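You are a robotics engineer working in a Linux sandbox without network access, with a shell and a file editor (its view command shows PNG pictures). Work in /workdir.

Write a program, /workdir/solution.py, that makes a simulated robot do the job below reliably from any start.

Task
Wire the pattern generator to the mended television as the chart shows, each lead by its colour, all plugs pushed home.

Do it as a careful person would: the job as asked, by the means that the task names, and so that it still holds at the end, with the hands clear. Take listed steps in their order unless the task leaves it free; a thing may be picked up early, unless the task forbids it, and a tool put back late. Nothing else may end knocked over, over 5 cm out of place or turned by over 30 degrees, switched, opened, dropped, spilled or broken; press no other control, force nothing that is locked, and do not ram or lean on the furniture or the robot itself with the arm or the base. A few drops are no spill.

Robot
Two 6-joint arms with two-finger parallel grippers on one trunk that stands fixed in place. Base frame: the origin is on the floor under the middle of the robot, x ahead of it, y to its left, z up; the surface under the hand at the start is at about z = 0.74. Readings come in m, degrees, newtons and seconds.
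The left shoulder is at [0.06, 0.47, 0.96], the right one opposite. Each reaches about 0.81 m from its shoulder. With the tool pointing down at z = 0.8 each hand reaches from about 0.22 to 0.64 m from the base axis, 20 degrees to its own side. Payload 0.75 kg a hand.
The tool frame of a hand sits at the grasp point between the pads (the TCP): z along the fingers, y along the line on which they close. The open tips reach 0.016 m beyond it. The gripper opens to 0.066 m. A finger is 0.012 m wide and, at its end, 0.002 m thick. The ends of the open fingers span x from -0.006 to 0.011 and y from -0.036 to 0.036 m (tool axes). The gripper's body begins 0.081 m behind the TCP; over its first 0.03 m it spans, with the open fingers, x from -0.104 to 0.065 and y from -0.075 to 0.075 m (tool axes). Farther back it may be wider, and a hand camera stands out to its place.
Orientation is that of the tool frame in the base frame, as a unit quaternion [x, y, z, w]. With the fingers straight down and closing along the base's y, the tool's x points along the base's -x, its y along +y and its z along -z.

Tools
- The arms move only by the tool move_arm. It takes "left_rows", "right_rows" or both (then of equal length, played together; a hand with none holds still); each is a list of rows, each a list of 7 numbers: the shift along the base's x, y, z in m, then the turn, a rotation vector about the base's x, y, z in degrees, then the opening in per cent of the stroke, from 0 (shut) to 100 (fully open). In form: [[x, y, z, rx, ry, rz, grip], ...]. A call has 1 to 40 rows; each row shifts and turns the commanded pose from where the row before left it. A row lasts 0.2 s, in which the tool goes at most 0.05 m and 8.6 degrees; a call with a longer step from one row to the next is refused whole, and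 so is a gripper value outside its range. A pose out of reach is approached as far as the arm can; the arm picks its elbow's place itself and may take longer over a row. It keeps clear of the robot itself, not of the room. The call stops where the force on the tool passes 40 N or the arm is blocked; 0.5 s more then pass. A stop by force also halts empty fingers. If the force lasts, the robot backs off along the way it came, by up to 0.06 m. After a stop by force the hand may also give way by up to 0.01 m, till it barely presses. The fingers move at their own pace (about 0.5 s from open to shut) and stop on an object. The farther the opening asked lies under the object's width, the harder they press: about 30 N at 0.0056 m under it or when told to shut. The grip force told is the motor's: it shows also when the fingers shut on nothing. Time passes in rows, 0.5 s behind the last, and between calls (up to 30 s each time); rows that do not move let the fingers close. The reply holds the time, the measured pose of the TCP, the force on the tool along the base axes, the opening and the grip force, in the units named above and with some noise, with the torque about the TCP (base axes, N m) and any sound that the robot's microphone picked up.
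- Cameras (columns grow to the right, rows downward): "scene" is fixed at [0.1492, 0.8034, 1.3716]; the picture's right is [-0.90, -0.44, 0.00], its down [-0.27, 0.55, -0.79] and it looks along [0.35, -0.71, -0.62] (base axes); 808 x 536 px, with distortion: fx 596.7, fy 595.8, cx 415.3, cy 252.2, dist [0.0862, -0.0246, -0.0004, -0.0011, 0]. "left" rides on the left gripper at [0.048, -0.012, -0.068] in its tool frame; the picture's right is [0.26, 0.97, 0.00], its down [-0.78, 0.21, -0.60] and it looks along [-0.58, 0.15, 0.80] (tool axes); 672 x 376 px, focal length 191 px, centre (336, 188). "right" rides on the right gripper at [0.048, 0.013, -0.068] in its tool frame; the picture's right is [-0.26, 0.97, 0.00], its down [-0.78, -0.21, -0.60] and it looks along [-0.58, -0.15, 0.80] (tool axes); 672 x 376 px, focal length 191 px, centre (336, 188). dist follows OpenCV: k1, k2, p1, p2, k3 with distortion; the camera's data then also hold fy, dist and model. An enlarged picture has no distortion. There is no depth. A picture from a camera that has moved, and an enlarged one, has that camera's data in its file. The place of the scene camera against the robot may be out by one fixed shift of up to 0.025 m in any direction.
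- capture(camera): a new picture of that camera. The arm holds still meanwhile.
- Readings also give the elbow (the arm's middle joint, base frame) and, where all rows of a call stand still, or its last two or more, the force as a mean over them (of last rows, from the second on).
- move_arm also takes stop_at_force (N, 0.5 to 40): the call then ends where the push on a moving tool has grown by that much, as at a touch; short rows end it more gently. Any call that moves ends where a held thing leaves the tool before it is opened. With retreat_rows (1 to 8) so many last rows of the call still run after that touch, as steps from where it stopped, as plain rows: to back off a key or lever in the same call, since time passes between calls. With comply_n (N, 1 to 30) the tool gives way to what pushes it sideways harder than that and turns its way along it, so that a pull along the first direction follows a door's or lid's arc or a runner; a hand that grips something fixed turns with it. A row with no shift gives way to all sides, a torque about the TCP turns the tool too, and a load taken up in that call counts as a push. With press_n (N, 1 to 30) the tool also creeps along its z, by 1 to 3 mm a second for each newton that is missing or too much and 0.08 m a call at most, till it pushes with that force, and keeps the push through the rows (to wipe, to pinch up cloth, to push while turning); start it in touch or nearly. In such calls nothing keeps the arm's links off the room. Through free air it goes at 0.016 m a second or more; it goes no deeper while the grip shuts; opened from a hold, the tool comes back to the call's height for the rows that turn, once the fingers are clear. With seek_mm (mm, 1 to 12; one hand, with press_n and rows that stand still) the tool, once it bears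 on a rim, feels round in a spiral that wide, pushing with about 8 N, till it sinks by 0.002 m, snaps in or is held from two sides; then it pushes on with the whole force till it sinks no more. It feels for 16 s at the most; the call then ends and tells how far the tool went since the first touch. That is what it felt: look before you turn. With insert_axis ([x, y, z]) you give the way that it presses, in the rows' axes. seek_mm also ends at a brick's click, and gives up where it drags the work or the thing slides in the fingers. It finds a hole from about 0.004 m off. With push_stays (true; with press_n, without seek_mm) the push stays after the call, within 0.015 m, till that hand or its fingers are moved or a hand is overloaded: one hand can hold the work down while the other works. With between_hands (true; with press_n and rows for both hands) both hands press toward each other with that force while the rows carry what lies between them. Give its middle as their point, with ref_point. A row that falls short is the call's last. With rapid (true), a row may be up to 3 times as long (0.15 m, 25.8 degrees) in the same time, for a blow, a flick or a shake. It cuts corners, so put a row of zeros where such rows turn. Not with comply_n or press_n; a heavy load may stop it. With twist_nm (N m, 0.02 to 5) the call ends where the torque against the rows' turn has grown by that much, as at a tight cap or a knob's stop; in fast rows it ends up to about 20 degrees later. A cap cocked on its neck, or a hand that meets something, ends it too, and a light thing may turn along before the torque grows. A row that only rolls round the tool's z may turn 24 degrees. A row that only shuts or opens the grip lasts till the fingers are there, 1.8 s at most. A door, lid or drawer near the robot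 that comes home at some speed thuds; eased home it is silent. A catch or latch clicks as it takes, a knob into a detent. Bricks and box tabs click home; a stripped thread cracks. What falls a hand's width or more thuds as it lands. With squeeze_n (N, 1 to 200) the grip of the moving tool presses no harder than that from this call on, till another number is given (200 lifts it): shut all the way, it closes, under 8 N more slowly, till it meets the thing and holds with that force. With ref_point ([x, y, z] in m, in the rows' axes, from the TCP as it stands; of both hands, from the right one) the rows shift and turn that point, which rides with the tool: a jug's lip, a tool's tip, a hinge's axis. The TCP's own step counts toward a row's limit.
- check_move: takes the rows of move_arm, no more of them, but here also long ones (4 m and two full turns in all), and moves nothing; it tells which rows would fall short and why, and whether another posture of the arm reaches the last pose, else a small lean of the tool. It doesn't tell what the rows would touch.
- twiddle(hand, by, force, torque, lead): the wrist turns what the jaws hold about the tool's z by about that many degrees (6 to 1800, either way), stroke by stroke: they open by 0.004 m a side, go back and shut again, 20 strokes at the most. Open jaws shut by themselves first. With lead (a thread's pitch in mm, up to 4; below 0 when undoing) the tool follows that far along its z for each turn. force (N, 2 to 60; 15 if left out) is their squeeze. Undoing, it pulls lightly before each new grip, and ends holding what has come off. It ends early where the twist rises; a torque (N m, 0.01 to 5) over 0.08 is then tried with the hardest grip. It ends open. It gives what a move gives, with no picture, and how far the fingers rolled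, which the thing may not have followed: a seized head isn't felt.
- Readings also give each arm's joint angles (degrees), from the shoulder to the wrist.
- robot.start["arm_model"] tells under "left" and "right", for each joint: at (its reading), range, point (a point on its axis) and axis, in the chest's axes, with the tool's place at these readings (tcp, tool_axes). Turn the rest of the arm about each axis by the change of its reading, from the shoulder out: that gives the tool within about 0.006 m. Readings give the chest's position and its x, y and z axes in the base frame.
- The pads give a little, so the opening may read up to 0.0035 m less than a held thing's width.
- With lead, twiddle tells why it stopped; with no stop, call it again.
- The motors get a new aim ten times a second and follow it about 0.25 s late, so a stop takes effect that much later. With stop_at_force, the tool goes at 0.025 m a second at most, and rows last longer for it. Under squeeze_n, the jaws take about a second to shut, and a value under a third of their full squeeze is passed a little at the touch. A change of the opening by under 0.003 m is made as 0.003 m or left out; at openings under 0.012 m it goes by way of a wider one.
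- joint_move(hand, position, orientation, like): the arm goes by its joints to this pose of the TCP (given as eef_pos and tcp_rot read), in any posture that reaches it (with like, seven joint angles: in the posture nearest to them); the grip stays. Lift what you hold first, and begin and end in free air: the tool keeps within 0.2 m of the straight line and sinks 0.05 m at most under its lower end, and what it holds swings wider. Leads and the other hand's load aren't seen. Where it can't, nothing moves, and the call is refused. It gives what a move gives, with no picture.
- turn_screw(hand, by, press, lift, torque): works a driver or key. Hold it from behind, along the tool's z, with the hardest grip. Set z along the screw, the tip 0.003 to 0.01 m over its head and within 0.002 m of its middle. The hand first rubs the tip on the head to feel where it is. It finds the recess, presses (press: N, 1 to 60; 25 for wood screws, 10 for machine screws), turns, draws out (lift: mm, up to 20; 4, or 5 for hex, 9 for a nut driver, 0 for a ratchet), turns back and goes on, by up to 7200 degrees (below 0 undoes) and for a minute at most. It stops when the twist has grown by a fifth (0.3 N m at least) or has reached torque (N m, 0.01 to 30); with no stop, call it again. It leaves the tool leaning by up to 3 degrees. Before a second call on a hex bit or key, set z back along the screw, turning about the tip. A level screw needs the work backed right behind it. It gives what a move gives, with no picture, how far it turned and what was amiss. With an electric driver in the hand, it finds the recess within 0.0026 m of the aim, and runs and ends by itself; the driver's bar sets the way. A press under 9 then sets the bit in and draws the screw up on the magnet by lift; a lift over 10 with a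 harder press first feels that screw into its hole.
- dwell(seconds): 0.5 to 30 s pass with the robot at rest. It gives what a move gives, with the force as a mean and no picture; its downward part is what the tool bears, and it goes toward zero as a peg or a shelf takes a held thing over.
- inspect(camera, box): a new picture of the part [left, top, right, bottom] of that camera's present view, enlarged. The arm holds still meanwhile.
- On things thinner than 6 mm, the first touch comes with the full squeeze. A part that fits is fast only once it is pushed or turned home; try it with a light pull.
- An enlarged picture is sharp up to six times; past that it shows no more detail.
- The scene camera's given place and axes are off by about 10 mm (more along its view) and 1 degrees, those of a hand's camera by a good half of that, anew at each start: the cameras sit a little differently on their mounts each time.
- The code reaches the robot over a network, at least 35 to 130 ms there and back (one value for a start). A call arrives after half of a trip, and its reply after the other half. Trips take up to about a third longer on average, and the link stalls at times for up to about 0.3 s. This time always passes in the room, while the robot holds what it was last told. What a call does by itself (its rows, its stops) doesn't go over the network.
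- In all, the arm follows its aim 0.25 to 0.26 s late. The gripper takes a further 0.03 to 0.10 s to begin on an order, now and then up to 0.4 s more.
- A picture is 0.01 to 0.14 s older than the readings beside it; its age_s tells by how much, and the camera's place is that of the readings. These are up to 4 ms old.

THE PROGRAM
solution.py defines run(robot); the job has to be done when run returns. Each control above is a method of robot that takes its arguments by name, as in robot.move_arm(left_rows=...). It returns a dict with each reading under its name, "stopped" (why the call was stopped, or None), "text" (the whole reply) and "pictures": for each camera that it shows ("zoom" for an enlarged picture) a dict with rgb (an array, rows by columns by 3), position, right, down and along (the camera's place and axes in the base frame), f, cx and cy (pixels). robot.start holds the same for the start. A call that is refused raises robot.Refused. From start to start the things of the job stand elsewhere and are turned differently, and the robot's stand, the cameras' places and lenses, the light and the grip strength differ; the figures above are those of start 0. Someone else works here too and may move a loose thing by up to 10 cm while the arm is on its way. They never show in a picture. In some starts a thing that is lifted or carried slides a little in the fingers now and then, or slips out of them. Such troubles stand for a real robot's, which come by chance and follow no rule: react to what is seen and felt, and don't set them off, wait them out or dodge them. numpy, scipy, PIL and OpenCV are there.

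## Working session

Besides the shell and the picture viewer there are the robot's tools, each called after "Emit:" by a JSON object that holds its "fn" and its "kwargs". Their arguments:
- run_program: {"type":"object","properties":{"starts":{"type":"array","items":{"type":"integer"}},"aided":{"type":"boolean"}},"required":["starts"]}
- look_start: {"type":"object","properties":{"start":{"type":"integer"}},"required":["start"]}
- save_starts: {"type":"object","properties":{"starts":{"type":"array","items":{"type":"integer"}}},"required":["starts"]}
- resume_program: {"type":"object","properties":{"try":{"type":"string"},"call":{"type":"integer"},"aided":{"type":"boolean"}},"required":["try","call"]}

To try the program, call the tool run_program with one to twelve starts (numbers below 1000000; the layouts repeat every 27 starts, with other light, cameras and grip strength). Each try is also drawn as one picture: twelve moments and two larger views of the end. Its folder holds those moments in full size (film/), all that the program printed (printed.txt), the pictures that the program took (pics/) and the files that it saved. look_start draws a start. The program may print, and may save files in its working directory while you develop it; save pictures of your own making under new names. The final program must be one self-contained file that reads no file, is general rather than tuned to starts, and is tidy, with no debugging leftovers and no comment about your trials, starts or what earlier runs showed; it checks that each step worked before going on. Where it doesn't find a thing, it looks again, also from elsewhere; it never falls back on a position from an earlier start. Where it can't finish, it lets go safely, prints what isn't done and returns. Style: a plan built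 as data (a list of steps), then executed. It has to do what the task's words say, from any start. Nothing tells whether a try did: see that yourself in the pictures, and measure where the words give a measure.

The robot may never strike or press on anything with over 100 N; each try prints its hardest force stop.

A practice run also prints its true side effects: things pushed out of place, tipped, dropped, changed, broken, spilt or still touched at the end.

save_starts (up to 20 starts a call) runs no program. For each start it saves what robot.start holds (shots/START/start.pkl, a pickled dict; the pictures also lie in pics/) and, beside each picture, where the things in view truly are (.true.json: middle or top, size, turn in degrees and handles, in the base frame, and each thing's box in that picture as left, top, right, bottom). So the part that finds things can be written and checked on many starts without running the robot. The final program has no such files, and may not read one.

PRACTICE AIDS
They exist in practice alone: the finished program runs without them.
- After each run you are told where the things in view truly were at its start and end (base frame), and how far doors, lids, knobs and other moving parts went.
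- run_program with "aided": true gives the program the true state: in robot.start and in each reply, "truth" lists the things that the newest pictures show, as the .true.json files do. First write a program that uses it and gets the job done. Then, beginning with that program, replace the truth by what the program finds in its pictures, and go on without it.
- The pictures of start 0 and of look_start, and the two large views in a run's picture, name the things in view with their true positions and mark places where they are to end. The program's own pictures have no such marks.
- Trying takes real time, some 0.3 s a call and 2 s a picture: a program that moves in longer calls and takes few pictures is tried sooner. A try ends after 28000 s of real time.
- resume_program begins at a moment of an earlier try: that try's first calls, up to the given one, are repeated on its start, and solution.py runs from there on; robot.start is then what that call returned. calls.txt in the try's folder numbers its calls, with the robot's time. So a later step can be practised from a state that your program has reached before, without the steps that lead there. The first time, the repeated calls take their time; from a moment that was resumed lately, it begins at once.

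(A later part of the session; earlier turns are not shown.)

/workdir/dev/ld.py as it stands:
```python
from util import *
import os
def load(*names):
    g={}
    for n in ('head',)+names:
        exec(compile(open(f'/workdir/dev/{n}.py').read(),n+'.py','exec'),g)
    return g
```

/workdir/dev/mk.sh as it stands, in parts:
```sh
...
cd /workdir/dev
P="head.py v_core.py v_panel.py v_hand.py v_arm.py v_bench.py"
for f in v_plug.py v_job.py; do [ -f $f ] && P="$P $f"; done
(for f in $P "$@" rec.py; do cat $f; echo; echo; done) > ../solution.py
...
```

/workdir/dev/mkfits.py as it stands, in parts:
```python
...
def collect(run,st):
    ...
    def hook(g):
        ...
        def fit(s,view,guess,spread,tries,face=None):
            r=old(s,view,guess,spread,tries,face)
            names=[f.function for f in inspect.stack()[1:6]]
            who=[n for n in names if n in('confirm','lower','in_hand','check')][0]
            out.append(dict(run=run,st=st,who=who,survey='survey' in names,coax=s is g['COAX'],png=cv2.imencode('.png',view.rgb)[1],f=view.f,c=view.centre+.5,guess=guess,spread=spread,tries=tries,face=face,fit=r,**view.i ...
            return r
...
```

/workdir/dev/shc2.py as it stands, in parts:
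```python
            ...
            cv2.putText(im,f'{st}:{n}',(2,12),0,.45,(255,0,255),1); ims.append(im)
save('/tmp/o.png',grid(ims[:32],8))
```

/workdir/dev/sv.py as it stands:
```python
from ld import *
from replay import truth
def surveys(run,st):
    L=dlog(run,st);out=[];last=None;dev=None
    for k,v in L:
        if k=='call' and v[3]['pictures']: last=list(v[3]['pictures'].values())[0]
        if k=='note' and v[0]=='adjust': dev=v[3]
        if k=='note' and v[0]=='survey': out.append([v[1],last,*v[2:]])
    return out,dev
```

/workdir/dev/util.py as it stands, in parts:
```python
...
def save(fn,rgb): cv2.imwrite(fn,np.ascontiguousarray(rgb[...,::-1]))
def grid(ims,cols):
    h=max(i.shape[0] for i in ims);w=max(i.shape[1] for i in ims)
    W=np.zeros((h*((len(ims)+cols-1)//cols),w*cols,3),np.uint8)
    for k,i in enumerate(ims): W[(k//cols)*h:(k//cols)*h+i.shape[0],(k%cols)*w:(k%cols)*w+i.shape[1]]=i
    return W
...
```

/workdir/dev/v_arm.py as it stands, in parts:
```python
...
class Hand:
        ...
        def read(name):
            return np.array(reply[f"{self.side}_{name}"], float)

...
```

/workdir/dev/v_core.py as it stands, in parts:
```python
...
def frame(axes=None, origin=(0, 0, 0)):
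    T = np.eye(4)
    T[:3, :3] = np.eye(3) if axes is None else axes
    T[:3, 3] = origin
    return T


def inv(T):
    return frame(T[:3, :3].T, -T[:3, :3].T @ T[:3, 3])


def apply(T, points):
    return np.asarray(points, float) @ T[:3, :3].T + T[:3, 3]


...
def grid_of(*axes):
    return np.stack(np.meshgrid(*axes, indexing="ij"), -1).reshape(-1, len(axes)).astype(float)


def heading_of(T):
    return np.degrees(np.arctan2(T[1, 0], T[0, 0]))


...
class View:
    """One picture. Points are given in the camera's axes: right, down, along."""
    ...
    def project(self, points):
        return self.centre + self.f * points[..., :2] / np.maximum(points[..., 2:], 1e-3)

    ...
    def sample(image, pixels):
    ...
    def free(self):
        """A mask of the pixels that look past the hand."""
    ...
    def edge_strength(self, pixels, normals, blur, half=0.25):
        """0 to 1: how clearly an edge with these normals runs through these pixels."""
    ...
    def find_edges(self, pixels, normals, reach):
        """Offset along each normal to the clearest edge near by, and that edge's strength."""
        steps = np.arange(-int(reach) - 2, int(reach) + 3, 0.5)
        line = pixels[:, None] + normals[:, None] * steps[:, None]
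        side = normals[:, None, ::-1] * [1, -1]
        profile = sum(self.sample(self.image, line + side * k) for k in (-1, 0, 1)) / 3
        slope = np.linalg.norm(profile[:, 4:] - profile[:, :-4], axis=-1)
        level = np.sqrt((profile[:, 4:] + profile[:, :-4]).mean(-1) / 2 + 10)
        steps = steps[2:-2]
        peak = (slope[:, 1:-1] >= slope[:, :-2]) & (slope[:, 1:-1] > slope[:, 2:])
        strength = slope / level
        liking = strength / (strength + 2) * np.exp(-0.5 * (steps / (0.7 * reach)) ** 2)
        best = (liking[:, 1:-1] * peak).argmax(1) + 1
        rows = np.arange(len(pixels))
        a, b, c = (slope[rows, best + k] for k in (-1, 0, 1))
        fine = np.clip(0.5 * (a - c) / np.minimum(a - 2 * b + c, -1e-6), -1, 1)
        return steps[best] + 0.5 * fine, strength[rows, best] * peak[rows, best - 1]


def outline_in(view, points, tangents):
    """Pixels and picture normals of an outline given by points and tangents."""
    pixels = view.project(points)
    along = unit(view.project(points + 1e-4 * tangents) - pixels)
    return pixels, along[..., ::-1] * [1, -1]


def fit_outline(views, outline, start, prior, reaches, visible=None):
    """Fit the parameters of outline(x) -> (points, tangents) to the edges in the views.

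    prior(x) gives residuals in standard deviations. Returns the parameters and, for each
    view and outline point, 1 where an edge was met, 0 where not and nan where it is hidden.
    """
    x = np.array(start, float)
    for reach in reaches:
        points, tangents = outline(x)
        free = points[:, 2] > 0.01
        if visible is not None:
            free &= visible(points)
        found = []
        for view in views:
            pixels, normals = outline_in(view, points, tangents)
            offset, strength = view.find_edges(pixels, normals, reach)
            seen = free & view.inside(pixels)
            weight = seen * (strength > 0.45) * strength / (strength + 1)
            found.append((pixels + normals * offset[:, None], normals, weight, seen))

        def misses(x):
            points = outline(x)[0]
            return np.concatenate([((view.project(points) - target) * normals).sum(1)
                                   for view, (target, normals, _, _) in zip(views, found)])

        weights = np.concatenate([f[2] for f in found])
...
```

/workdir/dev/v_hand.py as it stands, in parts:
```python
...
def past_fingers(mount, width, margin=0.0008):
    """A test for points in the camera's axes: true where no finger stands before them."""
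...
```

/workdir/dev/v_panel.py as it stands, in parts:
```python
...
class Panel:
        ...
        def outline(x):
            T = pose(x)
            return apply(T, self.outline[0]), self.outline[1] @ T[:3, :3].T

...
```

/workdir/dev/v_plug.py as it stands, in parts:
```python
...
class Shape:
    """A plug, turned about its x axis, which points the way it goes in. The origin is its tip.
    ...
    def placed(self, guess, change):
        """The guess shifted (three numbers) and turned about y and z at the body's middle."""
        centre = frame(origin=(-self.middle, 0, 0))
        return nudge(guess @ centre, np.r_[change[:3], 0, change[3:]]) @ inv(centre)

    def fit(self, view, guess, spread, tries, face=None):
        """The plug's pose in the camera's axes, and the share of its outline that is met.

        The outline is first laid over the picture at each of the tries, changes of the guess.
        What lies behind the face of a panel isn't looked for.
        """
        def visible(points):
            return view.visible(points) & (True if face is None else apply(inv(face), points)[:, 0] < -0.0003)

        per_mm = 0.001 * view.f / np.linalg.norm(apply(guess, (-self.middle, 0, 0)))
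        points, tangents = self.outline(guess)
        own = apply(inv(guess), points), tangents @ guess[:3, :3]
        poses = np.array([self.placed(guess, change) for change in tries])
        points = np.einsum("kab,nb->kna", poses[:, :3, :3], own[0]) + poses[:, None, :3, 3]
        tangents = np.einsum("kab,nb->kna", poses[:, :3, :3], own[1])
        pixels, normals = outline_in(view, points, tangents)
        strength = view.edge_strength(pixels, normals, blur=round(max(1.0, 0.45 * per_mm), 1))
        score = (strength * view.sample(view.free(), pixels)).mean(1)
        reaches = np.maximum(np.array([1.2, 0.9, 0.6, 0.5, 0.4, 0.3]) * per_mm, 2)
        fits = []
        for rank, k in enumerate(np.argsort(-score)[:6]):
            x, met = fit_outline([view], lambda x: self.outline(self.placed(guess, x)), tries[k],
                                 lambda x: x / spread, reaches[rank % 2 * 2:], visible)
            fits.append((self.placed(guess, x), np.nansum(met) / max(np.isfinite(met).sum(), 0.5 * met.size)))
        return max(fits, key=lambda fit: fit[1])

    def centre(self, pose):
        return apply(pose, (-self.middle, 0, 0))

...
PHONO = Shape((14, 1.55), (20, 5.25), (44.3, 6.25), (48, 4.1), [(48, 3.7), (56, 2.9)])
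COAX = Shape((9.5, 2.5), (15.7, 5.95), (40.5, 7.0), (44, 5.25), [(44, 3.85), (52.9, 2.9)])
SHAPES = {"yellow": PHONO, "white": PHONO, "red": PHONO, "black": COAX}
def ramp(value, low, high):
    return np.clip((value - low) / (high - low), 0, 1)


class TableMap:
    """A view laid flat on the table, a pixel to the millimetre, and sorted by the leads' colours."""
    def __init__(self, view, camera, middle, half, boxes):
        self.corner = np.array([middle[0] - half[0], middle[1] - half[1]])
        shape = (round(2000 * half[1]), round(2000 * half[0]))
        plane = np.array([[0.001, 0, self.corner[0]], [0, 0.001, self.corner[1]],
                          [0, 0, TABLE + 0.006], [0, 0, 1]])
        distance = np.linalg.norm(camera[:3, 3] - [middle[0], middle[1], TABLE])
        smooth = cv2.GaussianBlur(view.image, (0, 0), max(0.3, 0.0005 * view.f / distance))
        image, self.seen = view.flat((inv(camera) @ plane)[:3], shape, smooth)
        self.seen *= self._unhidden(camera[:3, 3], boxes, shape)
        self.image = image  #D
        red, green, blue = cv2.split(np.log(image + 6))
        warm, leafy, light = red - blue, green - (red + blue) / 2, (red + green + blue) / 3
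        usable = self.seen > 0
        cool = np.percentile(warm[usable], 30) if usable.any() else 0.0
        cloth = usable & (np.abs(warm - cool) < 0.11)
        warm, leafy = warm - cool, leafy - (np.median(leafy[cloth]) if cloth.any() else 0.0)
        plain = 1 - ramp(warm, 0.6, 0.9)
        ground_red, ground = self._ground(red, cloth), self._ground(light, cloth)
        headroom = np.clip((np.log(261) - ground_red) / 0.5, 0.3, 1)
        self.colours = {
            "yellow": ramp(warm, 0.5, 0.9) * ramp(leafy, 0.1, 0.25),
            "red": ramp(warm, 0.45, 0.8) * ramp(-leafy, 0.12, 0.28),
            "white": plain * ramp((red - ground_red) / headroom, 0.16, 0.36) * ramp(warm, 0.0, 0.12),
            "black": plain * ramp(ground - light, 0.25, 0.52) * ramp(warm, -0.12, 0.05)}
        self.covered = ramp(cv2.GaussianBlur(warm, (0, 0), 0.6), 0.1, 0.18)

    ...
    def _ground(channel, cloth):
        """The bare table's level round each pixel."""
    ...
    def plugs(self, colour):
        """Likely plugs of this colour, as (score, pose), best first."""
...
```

```bash
cd /workdir/dev && sed -i "s/in('confirm','lower','in_hand','check')\]\[0\]/in('confirm','lower','in_hand','check')]+['lower']; who=who[0]/" mkfits.py && (timeout 550 python mkfits.py 15:0 14:1 &  timeout 550 python mkfits.py 15:5 12:10; wait) 2>&1 | tail -5; cat > t_fit.py <<'E'
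from ld import *
import glob,sys
g=load('v_core','v_panel','v_hand','v_arm','v_bench','v_plug'); globals().update(g)
def data(): return [d for f in sorted(glob.glob('/workdir/dev/fits/*.pkl')) for d in pickle.load(open(f,'rb'))]
def view_of(d):
    v=View(dict(rgb=cv2.imdecode(d['png'],1),f=d['f'],cx=d['c'][0],cy=d['c'][1])); v.visible=past_fingers(d['mount'],d['width']); return v
if __name__=='__main__':
    rng=np.random.default_rng(0); seen=set()
    for d in data():
        key=(d['run'],d['st'],d['who'])
        if key in seen: continue
        seen.add(key); v=view_of(d)
        px=rng.uniform([20,20],v.size-20,(300,2)); a=rng.uniform(0,6.3,300); nm=np.c_[np.cos(a),np.sin(a)]
        s=v.find_edges(px,nm,2)[1]; s8=v.find_edges(px,nm,6)[1]
        print(key,round(d['f']),np.percentile(s,[25,50,75]),np.percentile(s8,[25,50,75]))
E
python t_fit.py
```

```text
15:0 80
14:1 0
15:5 73
12:10 80
(12, 10, 'confirm') 1095 [0.1899 0.2897 0.427 ] [0.2777 0.3822 0.4984]
(12, 10, 'lower') 508 [0.2769 0.416  0.6414] [0.3933 0.5461 0.7708]
(12, 10, 'in_hand') 449 [0.2706 0.4084 0.5902] [0.3765 0.5135 0.7453]
(15, 0, 'confirm') 1050 [0.1718 0.2395 0.335 ] [0.2233 0.2891 0.3782]
(15, 0, 'lower') 543 [0.1543 0.2284 0.3383] [0.211  0.281  0.4171]
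(15, 0, 'in_hand') 454 [0.155  0.2267 0.3887] [0.2092 0.3016 0.4841]
(15, 5, 'confirm') 1070 [0.302  0.4209 0.6322] [0.4476 0.5781 0.7904]
(15, 5, 'lower') 551 [0.4114 0.574  0.8322] [0.5507 0.7189 0.9746]
(15, 5, 'in_hand') 471 [0.3627 0.5561 0.8305] [0.5271 0.7029 1.0698]
(16, 0, 'confirm') 1050 [0.1622 0.232  0.3267] [0.2261 0.2975 0.3987]
(16, 0, 'lower') 543 [0.1489 0.2415 0.4077] [0.2292 0.325  0.54  ]
(16, 0, 'in_hand') 454 [0.1334 0.2    0.3629] [0.1952 0.2779 0.5025]
(16, 0, 'check') 786 [0.1778 0.2608 0.4121] [0.2447 0.3264 0.4949]
(16, 10, 'confirm') 1095 [0.2136 0.2914 0.4187] [0.2885 0.3714 0.5315]
(16, 10, 'lower') 512 [0.2682 0.4311 0.6649] [0.4092 0.5779 0.9341]
(16, 10, 'in_hand') 449 [0.2612 0.3966 0.5736] [0.3599 0.4914 0.7014]
(16, 10, 'check') 771 [0.2671 0.4098 0.6282] [0.415  0.5327 0.8309]
(16, 5, 'confirm') 1067 [0.2947 0.4353 0.6262] [0.4455 0.5849 0.7968]
(16, 5, 'lower') 551 [0.393  0.5825 0.7813] [0.5622 0.7139 0.939 ]
(16, 5, 'in_hand') 471 [0.3659 0.5193 0.7401] [0.4982 0.6779 0.974 ]
(16, 5, 'check') 762 [0.3385 0.4524 0.6463] [0.4543 0.6166 0.8798]
```

```bash
cd /workdir/dev && python - <<'E'
s=open('v_core.py').read()
s=s.replace('''        return steps[best] + 0.5 * fine, strength[rows, best] * peak[rows, best - 1]
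''','''        return steps[best] + 0.5 * fine, strength[rows, best] * peak[rows, best - 1]

    def grain(self):
        """The strength of the edges that noise alone makes."""
        pixels = grid_of(*(np.linspace(20, side - 20, 18) for side in self.size))
        return np.median(self.find_edges(pixels, np.tile([0.6, 0.8], (len(pixels), 1)), 2)[1])
''')
s=s.replace("def fit_outline(views, outline, start, prior, reaches, visible=None):","def fit_outline(views, outline, start, prior, reaches, visible=None, faintest=0.45):")
s=s.replace("(strength > 0.45)","(strength > faintest)")
open('v_core.py','w').write(s)
s=open('v_plug.py').read()
s=s.replace("        fits = []\n        for rank","        faintest, fits = max(0.45, 2.2 * view.grain()), []\n        for rank")
s=s.replace("reaches[rank % 2 * 2:], visible)","reaches[rank % 2 * 2:], visible, faintest)")
s=s.replace("COAX = Shape((9.5, 2.5), (15.7, 5.95), (40.5, 7.0), (44, 5.25), [(44, 3.85), (52.9, 2.9)])","COAX = Shape((9.3, 2.4), (15.4, 5.75), (39.7, 6.77), (43.1, 5.1), [(43.1, 3.72), (51.8, 2.8)])")
open('v_plug.py','w').write(s)
E
cat > t_fit2.py <<'E'
from t_fit import *
from collections import defaultdict
R=defaultdict(list)
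for d in data():
    if d['run']==12: continue
    v=view_of(d); sh=COAX if d['coax'] else PHONO
    T,q=sh.fit(v,d['guess'],d['spread'],d['tries'],d['face'])
    old=d['fit']; ratio=np.linalg.norm(sh.centre(T))/np.linalg.norm(apply(old[0],(-(.0281 if d['coax'] else sh.middle),0,0)))
    R[d['who'],d['coax']].append((old[1],q,ratio,d['run'],d['st'],d['n']))
for k,r in R.items():
    r=np.array(r); print(k,len(r),'ratio',np.median(r[:,2]).round(3))
    if k[0]=='confirm':
        best=defaultdict(lambda:(0,0))
        for o,q,_,a,b,c in r: best[a,b,c]=max(best[a,b,c],(q,o))
        print(' '.join('%.2f/%.2f'%v[::-1]+('(%d:%d:%d)'%kk if v[0]<.7 else '') for kk,v in sorted(best.items(),key=lambda i:i[1])[:22]))
    else: print(' '.join('%.2f/%.2f'%(o,q)+('(%d:%d:%d)'%(a,b,c) if q<.65 else '') for o,q,_,a,b,c in r[np.argsort(r[:,1])][:14]))
E
time python t_fit2.py
```

```text
('confirm', False) 160 ratio 1.0
0.01/0.01(15:0:405) 0.42/0.01(15:5:297) 0.52/0.32(15:5:118) 0.39/0.33(15:5:71) 0.61/0.38(15:5:119) 0.88/0.88 0.91/0.88 0.90/0.90 0.91/0.90 0.91/0.91 0.91/0.91 0.91/0.91 0.94/0.91 0.92/0.92 0.92/0.92 0.92/0.92 0.92/0.92 0.94/0.92 0.93/0.93 0.94/0.93 0.93/0.93 0.94/0.94
('confirm', True) 92 ratio 0.99
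0.36/0.02(15:5:253) 0.14/0.17(15:0:378) 0.54/0.27(16:10:800) 0.50/0.28(16:10:669) 0.57/0.28(16:10:60) 0.74/0.28(16:5:64) 0.57/0.30(16:10:668) 0.80/0.32(15:5:55) 0.61/0.33(16:10:61) 0.57/0.34(16:10:659) 0.60/0.35(16:10:805) 0.60/0.35(16:10:928) 0.61/0.35(16:10:664) 0.67/0.39(16:10:54) 0.71/0.40(16:10:824) 0.46/0.41(16:0:51) 0.64/0.45(16:10:852) 0.72/0.47(16:5:338) 0.64/0.48(16:10:855) 0.63/0.49(16:10:856) 0.57/0.58(16:0:60) 0.69/0.65(16:10:73)
('lower', False) 42 ratio 1.0
0.94/0.91 0.94/0.91 0.95/0.94 0.94/0.94 0.95/0.94 0.94/0.94 0.97/0.94 0.95/0.94 0.95/0.95 0.95/0.95 0.95/0.95 0.94/0.95 0.95/0.96 0.96/0.96
('in_hand', False) 132 ratio 1.0
0.66/0.65(15:0:114) 0.68/0.68 0.69/0.69 0.69/0.69 0.69/0.69 0.69/0.69 0.82/0.79 0.85/0.82 0.90/0.82 0.83/0.83 0.83/0.83 0.85/0.84 0.84/0.84 0.89/0.85
('lower', True) 13 ratio 0.977
0.95/0.89 0.94/0.91 0.92/0.93 0.97/0.94 0.87/0.94 0.93/0.94 0.97/0.95 0.96/0.95 0.96/0.96 0.95/0.97 0.97/0.97 0.98/0.98 0.84/1.00
('in_hand', True) 24 ratio 0.977
0.95/0.77 0.84/0.81 0.89/0.81 0.87/0.84 0.95/0.88 0.96/0.88 0.94/0.88 0.96/0.88 0.97/0.90 0.93/0.90 0.97/0.90 0.95/0.91 0.84/0.91 0.96/0.91
('check', False) 61 ratio 1.0
0.89/0.88 0.92/0.89 0.91/0.90 0.90/0.90 0.90/0.90 0.91/0.91 0.92/0.91 0.92/0.91 0.91/0.91 0.93/0.91 0.93/0.92 0.92/0.92 0.93/0.92 0.92/0.92
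('check', True) 9 ratio 0.974
0.95/0.84 0.86/0.85 0.93/0.85 0.95/0.86 0.98/0.89 0.92/0.89 0.90/0.90 0.81/0.93 0.90/0.98
real	1m39.881s
user	1m34.864s
sys	0m3.448s
```

```bash
cd /workdir/dev && cat > t_fit3.py <<'E'
from t_fit import *
want=[tuple(map(int,a.split(':'))) for a in sys.argv[1:]]
ims=[]
D=data()
for w in want:
    ds=[d for d in D if (d['run'],d['st'],d['n'])==w]; v=view_of(ds[0]); sh=COAX if ds[0]['coax'] else PHONO
    T,q=max((sh.fit(v,d['guess'],d['spread'],d['tries'],d['face']) for d in ds),key=lambda f:f[1])
    im=gam(v.rgb,.7).copy()
    for P,c in((sh.outline(ds[0]['guess'])[0],(255,0,0)),(sh.outline(T)[0],(0,255,0))):
        for u in v.project(P): cv2.circle(im,(int(u[0]),int(u[1])),2,c,-1)
    cv2.putText(im,'%d:%d:%d %.2f'%(*w,q),(4,24),0,.8,(255,0,255),2); ims.append(cv2.resize(im,None,fx=.6,fy=.6,interpolation=cv2.INTER_AREA))
save('/tmp/o.png',grid(ims,3))
E
python t_fit3.py 15:5:118 15:5:119 15:5:71 16:10:60 16:10:73 16:10:824 16:10:852 16:10:855 16:10:856 16:5:338 16:0:51 16:0:60
```

```text
(no output)
```

View /tmp/o.png

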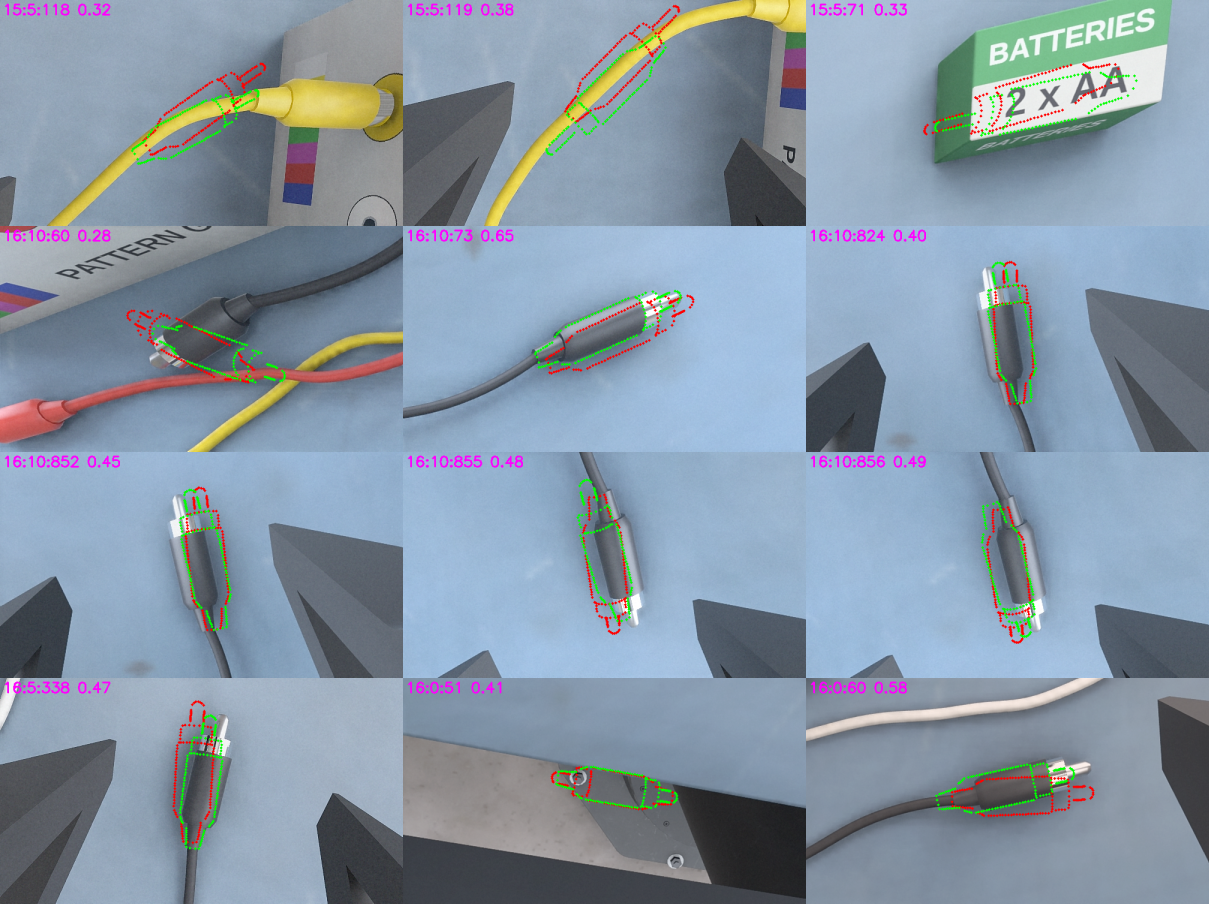

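```bash
cd /workdir/dev && python - <<'E'
s=open('v_plug.py').read()
a=s.index("        per_mm = 0.001 * view.f / np.linalg.norm(apply(guess, (-self.middle"); b=s.index("    def centre(self, pose):")
s=s[:a]+'''        middle = guess @ frame(origin=(-self.middle, 0, 0))
        per_mm = 0.001 * view.f / np.linalg.norm(middle[:3, 3])
        points, tangents = self.outline(guess)
        turns = Rotation.from_rotvec(np.c_[np.zeros(len(tries)), tries[:, 3:]]).as_matrix().transpose(0, 2, 1)
        pixels, normals = outline_in(view, apply(middle, apply(inv(middle), points) @ turns + tries[:, None, :3]),
                                     tangents @ middle[:3, :3] @ turns @ middle[:3, :3].T)
        strength = view.edge_strength(pixels, normals, blur=round(max(1.0, 0.45 * per_mm), 1))
        score = (strength * view.sample(view.free(), pixels)).mean(1)
        reaches = np.maximum(np.array([1.2, 0.9, 0.6, 0.5, 0.4, 0.3]) * per_mm, 2)
        faintest, best = max(0.45, 2.2 * view.grain()), (guess, 0.0)
        for rank in range(8):
            k = score.argmax()
            for first in (0, 2):
                x, met = fit_outline([view], lambda x: self.outline(self.placed(guess, x)), tries[k],
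                                     lambda x: x / spread, reaches[first:], visible, faintest)
                quality = np.nansum(met) / max(np.isfinite(met).sum(), 0.5 * met.size)
                best = (self.placed(guess, x), quality) if quality > best[1] else best
            if rank and best[1] > 0.85:
                break
            score[np.abs(((pixels - pixels[k]) * normals[k]).sum(-1)).mean(1) < 0.6 * per_mm] = -1
        return best

'''+s[b:]
open('v_plug.py','w').write(s)
E
cat > t_blk.py <<'E'
from t_fit import *
want=[tuple(map(int,a.split(':'))) for a in sys.argv[1:]]
ims=[]; D=data()
for w in want:
    d=[d for d in D if (d['run'],d['st'],d['n'])==w][0]; v=view_of(d)
    c=COAX.centre(d['camera']@d['guess'])
    t=TableMap(v,d['camera'],c,(.05,.05),[])
    col=lambda m: np.dstack([(255*np.clip(m,0,1)).astype(np.uint8)]*3)
    r,gr,b=cv2.split(np.log(t.image+6)); wm=r-b; wm-=np.percentile(wm[t.seen>0],30)
    im=np.vstack([t.image.astype(np.uint8),col(t.colours['black']),col(wm+.5)])
    im=cv2.resize(im,None,fx=1.3,fy=1.3,interpolation=cv2.INTER_NEAREST); ims.append(im)
    P=t.plugs('black'); print(w,[('%.2f'%s,(1e3*(COAX.centre(p)-c)[:2]).round(),round(heading_of(p))) for s,p in P[:2]])
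save('/tmp/o.png',grid(ims,10))
E
python t_blk.py 16:10:60 16:10:73 16:10:663 16:10:824 16:10:855 16:5:338 16:0:60 16:0:303 16:0:407 16:5:64
```

```text
(16, 10, 60) [('0.64', array([  8., -30.]), -70), ('0.54', array([4., 4.]), 50)]
(16, 10, 73) [('0.94', array([0., 0.]), -80), ('0.56', array([ 0., 24.]), 80)]
(16, 10, 663) [('0.67', array([0., 2.]), 90), ('0.66', array([  4., -30.]), -70)]
(16, 10, 824) [('0.94', array([0., 0.]), -90)]
(16, 10, 855) [('0.86', array([ 0., -2.]), -90)]
(16, 5, 338) [('0.75', array([0., 0.]), 100), ('0.49', array([  6., -24.]), -70)]
(16, 0, 60) [('0.81', array([2., 2.]), -90), ('0.56', array([ 4., 26.]), 80)]
(16, 0, 303) [('0.89', array([0., 2.]), -90), ('0.57', array([ 2., 26.]), 80)]
(16, 0, 407) [('0.84', array([0., 0.]), 90), ('0.56', array([  2., -28.]), -80)]
(16, 5, 64) [('0.70', array([ 0., -0.]), 90)]
```

View /tmp/o.png

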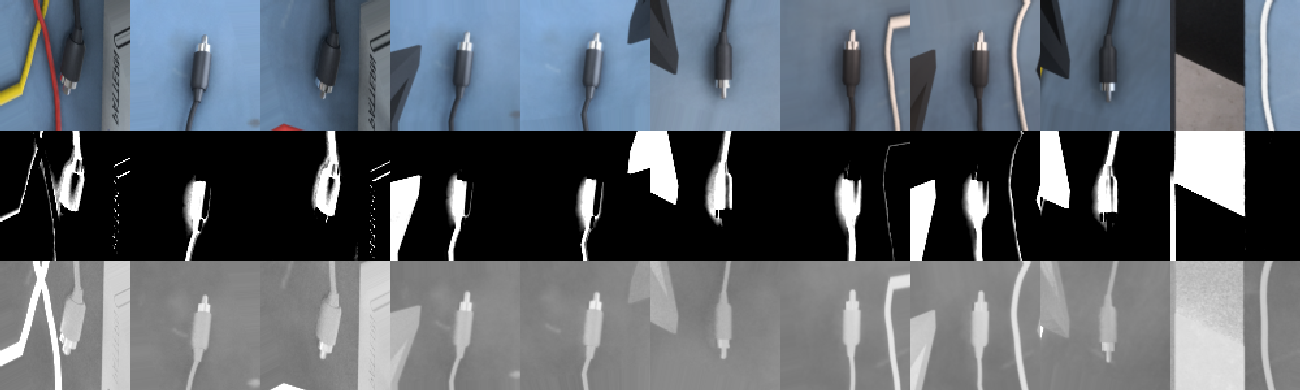

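```bash
cd /workdir/dev && cat t_det.py; ls ../shots | wc -l; ls ../shots/0/pics; python - <<'E'
import json
J=json.load(open('/workdir/shots/0/pics/000_left.true.json')); print(str(J)[:700])
E
```

```text
from sv import *
globals().update(load('v_core','v_panel','v_hand','v_arm','v_bench','v_plug'))
import time,sys
bad=[];TP=[];FP=[]
for st in map(int,sys.argv[2:]):
    S,dev=surveys(int(sys.argv[1]),st);T=truth(st)
    D=[Device(n,'') for n in dev]
    for d in D: d.pose=dev[d.name]
    boxes=[ROBOT_BASE]+[b for d in D for b in d.boxes()]
    t0=time.time();hit={}
    for i,(sd,p,C,M,w) in enumerate(S):
        v=View(p);v.visible=past_fingers(M,w)
        m=TableMap(v,C,(.42,C[1,3]),(.25,.3),boxes)
        for col in SHAPES:
            for sc,P in m.plugs(col):
                c=apply(P,(-.028,0,0));ts=sorted(T[col+' plug'],key=lambda t:-t['centre'][1])
                d=[np.linalg.norm(c[:2]-t['centre'][:2]) for t in ts];k=int(np.argmin(d))
                ok=d[k]<.025 and P[1,0]*(1 if k==0 else -1)>0
                (TP if ok else FP).append(sc)
                if ok: hit[col,k]=max(hit.get((col,k),0),sc)
                if not ok or sc<.7:
                    u=m.pixels(c);im=cv2.getRectSubPix(m.image.astype(np.uint8),(120,120),tuple(map(float,u)));im=cv2.resize(im,None,fx=1.5,fy=1.5)
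                    cv2.putText(im,f'{st} {col[0]} {sc:.2f} {"ok" if ok else "rev" if d[k]<.025 else "FP"} {heading_of(P):.0f}',(2,12),0,.42,(0,255,0));bad.append(im)
    print(st,len(hit),np.round(sorted(hit.values()),2),round(time.time()-t0,1))
print(len(TP),len(FP),np.round(sorted(FP)[::-1][:20],2))
save('/tmp/a.png',grid(bad[:48],8))
27
000_left.json
000_left.png
000_left.true.json
000_right.json
000_right.png
000_right.true.json
000_scene.json
000_scene.png
000_scene.true.json
{'time_s': 0.0, 'things': [{'name': 'yellow lead', 'centre': [0.325, 0.134, 0.743], 'corners': [[0.27, 0.388, 0.746], [0.37, -0.121, 0.746], [0.37, -0.121, 0.746], [0.27, 0.388, 0.746]], 'top_z': 0.746, 'box': [103, 13, 458, 68]}, {'name': 'yellow plug', 'centre': [0.267, 0.413, 0.746], 'size': [0.012, 0.012, 0.056], 'yaw': 5.0, 'tilt': 90, 'foot_top_z': [0.74, 0.753], 'box': [457, 62, 490, 76]}, {'name': 'yellow plug', 'centre': [0.372, -0.147, 0.746], 'size': [0.012, 0.012, 0.056], 'yaw': 5.0, 'tilt': 90, 'foot_top_z': [0.74, 0.753], 'box': [57, 0, 104, 18]}, {'name': 'white lead', 'centre': [0.32, -0.074, 0.743], 'corners': [[0.282, 0.185, 0.746], [0.365, -0.333, 0.746], [0.365, -0.333, 0
```

```bash
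cd /workdir/dev && cat sv.py; python t_det.py 9 0 1 3 12 13 18 2>&1 | tail -8; cp v_plug.py v_plug_old.txt; python - <<'E'
s=open('v_plug.py').read()
s=s.replace('''"black": plain * ramp(ground - light, 0.25, 0.52) * ramp(warm, -0.12, 0.05)}''','''"black": plain * np.maximum(ramp(ground - light, 0.0, 0.15) * ramp(grey, 0.05, 0.13),
                                        ramp(ground - light, 0.4, 0.7) * ramp(grey, -0.05, 0.04))}''')
s=s.replace('''        self.colours = {''','''        grey = cv2.GaussianBlur(warm, (0, 0), 0.6) - self._ground(warm, cloth)
        self.colours = {''')
open('v_plug.py','w').write(s)
E
python t_det.py 9 0 1 3 12 13 18 2>&1 | tail -8; python t_blk.py 16:10:60 16:10:73 16:10:663 16:10:824 16:10:855 16:5:338 16:0:60 16:0:303 16:0:407 16:5:64
```

```text
from ld import *
from replay import truth
def surveys(run,st):
    L=dlog(run,st);out=[];last=None;dev=None
    for k,v in L:
        if k=='call' and v[3]['pictures']: last=list(v[3]['pictures'].values())[0]
        if k=='note' and v[0]=='adjust': dev=v[3]
        if k=='note' and v[0]=='survey': out.append([v[1],last,*v[2:]])
    return out,dev
0 8 [0.97 0.99 1.06 1.07 1.09 1.09 1.09 1.1 ] 1.1
1 8 [0.92 0.93 0.96 1.02 1.08 1.08 1.09 1.1 ] 1.1
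3 8 [0.93 0.97 1.07 1.08 1.08 1.09 1.09 1.1 ] 1.0
12 8 [0.77 0.84 1.   1.04 1.06 1.08 1.09 1.09] 1.1
13 8 [0.88 0.91 0.96 0.97 0.98 1.07 1.09 1.09] 0.9
18 8 [0.88 0.92 1.01 1.07 1.08 1.09 1.09 1.09] 1.0
208 378 [0.98 0.98 0.97 0.94 0.9  0.89 0.89 0.88 0.87 0.87 0.86 0.86 0.85 0.85 0.85 0.85 0.85 0.85 0.85 0.84]
0 8 [1.02 1.06 1.06 1.07 1.09 1.09 1.09 1.1 ] 1.2
1 8 [0.91 0.93 0.96 1.02 1.08 1.08 1.09 1.1 ] 1.4
3 8 [1.03 1.06 1.07 1.08 1.08 1.09 1.09 1.1 ] 1.2
12 8 [0.93 0.99 1.   1.04 1.06 1.08 1.09 1.09] 1.1
13 8 [0.96 0.97 0.98 1.01 1.06 1.07 1.09 1.09] 1.2
18 8 [1.01 1.02 1.07 1.07 1.08 1.09 1.09 1.09] 1.2
208 407 [0.98 0.98 0.97 0.94 0.9  0.89 0.89 0.86 0.86 0.85 0.85 0.85 0.84 0.84 0.83 0.83 0.83 0.83 0.82 0.82]
(16, 10, 60) [('0.78', array([ 6., -2.]), 90), ('0.65', array([ 10., -28.]), -70)]
(16, 10, 73) [('0.93', array([2., 2.]), -80), ('0.61', array([ 0., 26.]), 90)]
(16, 10, 663) [('0.85', array([ 2., -0.]), 100), ('0.65', array([  6., -28.]), -70)]
(16, 10, 824) [('0.94', array([4., 2.]), -80)]
(16, 10, 855) [('0.81', array([ 4., -2.]), -80), ('0.68', array([ 2., 22.]), 90)]
(16, 5, 338) [('0.96', array([ 4., -2.]), 90)]
(16, 0, 60) [('1.04', array([4., 0.]), -90), ('0.54', array([ 4., 24.]), 80)]
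(16, 0, 303) [('1.02', array([2., 2.]), -90)]
(16, 0, 407) [('1.05', array([2., 0.]), 90)]
(16, 5, 64) [('0.65', array([-6.,  4.]), 20)]
```

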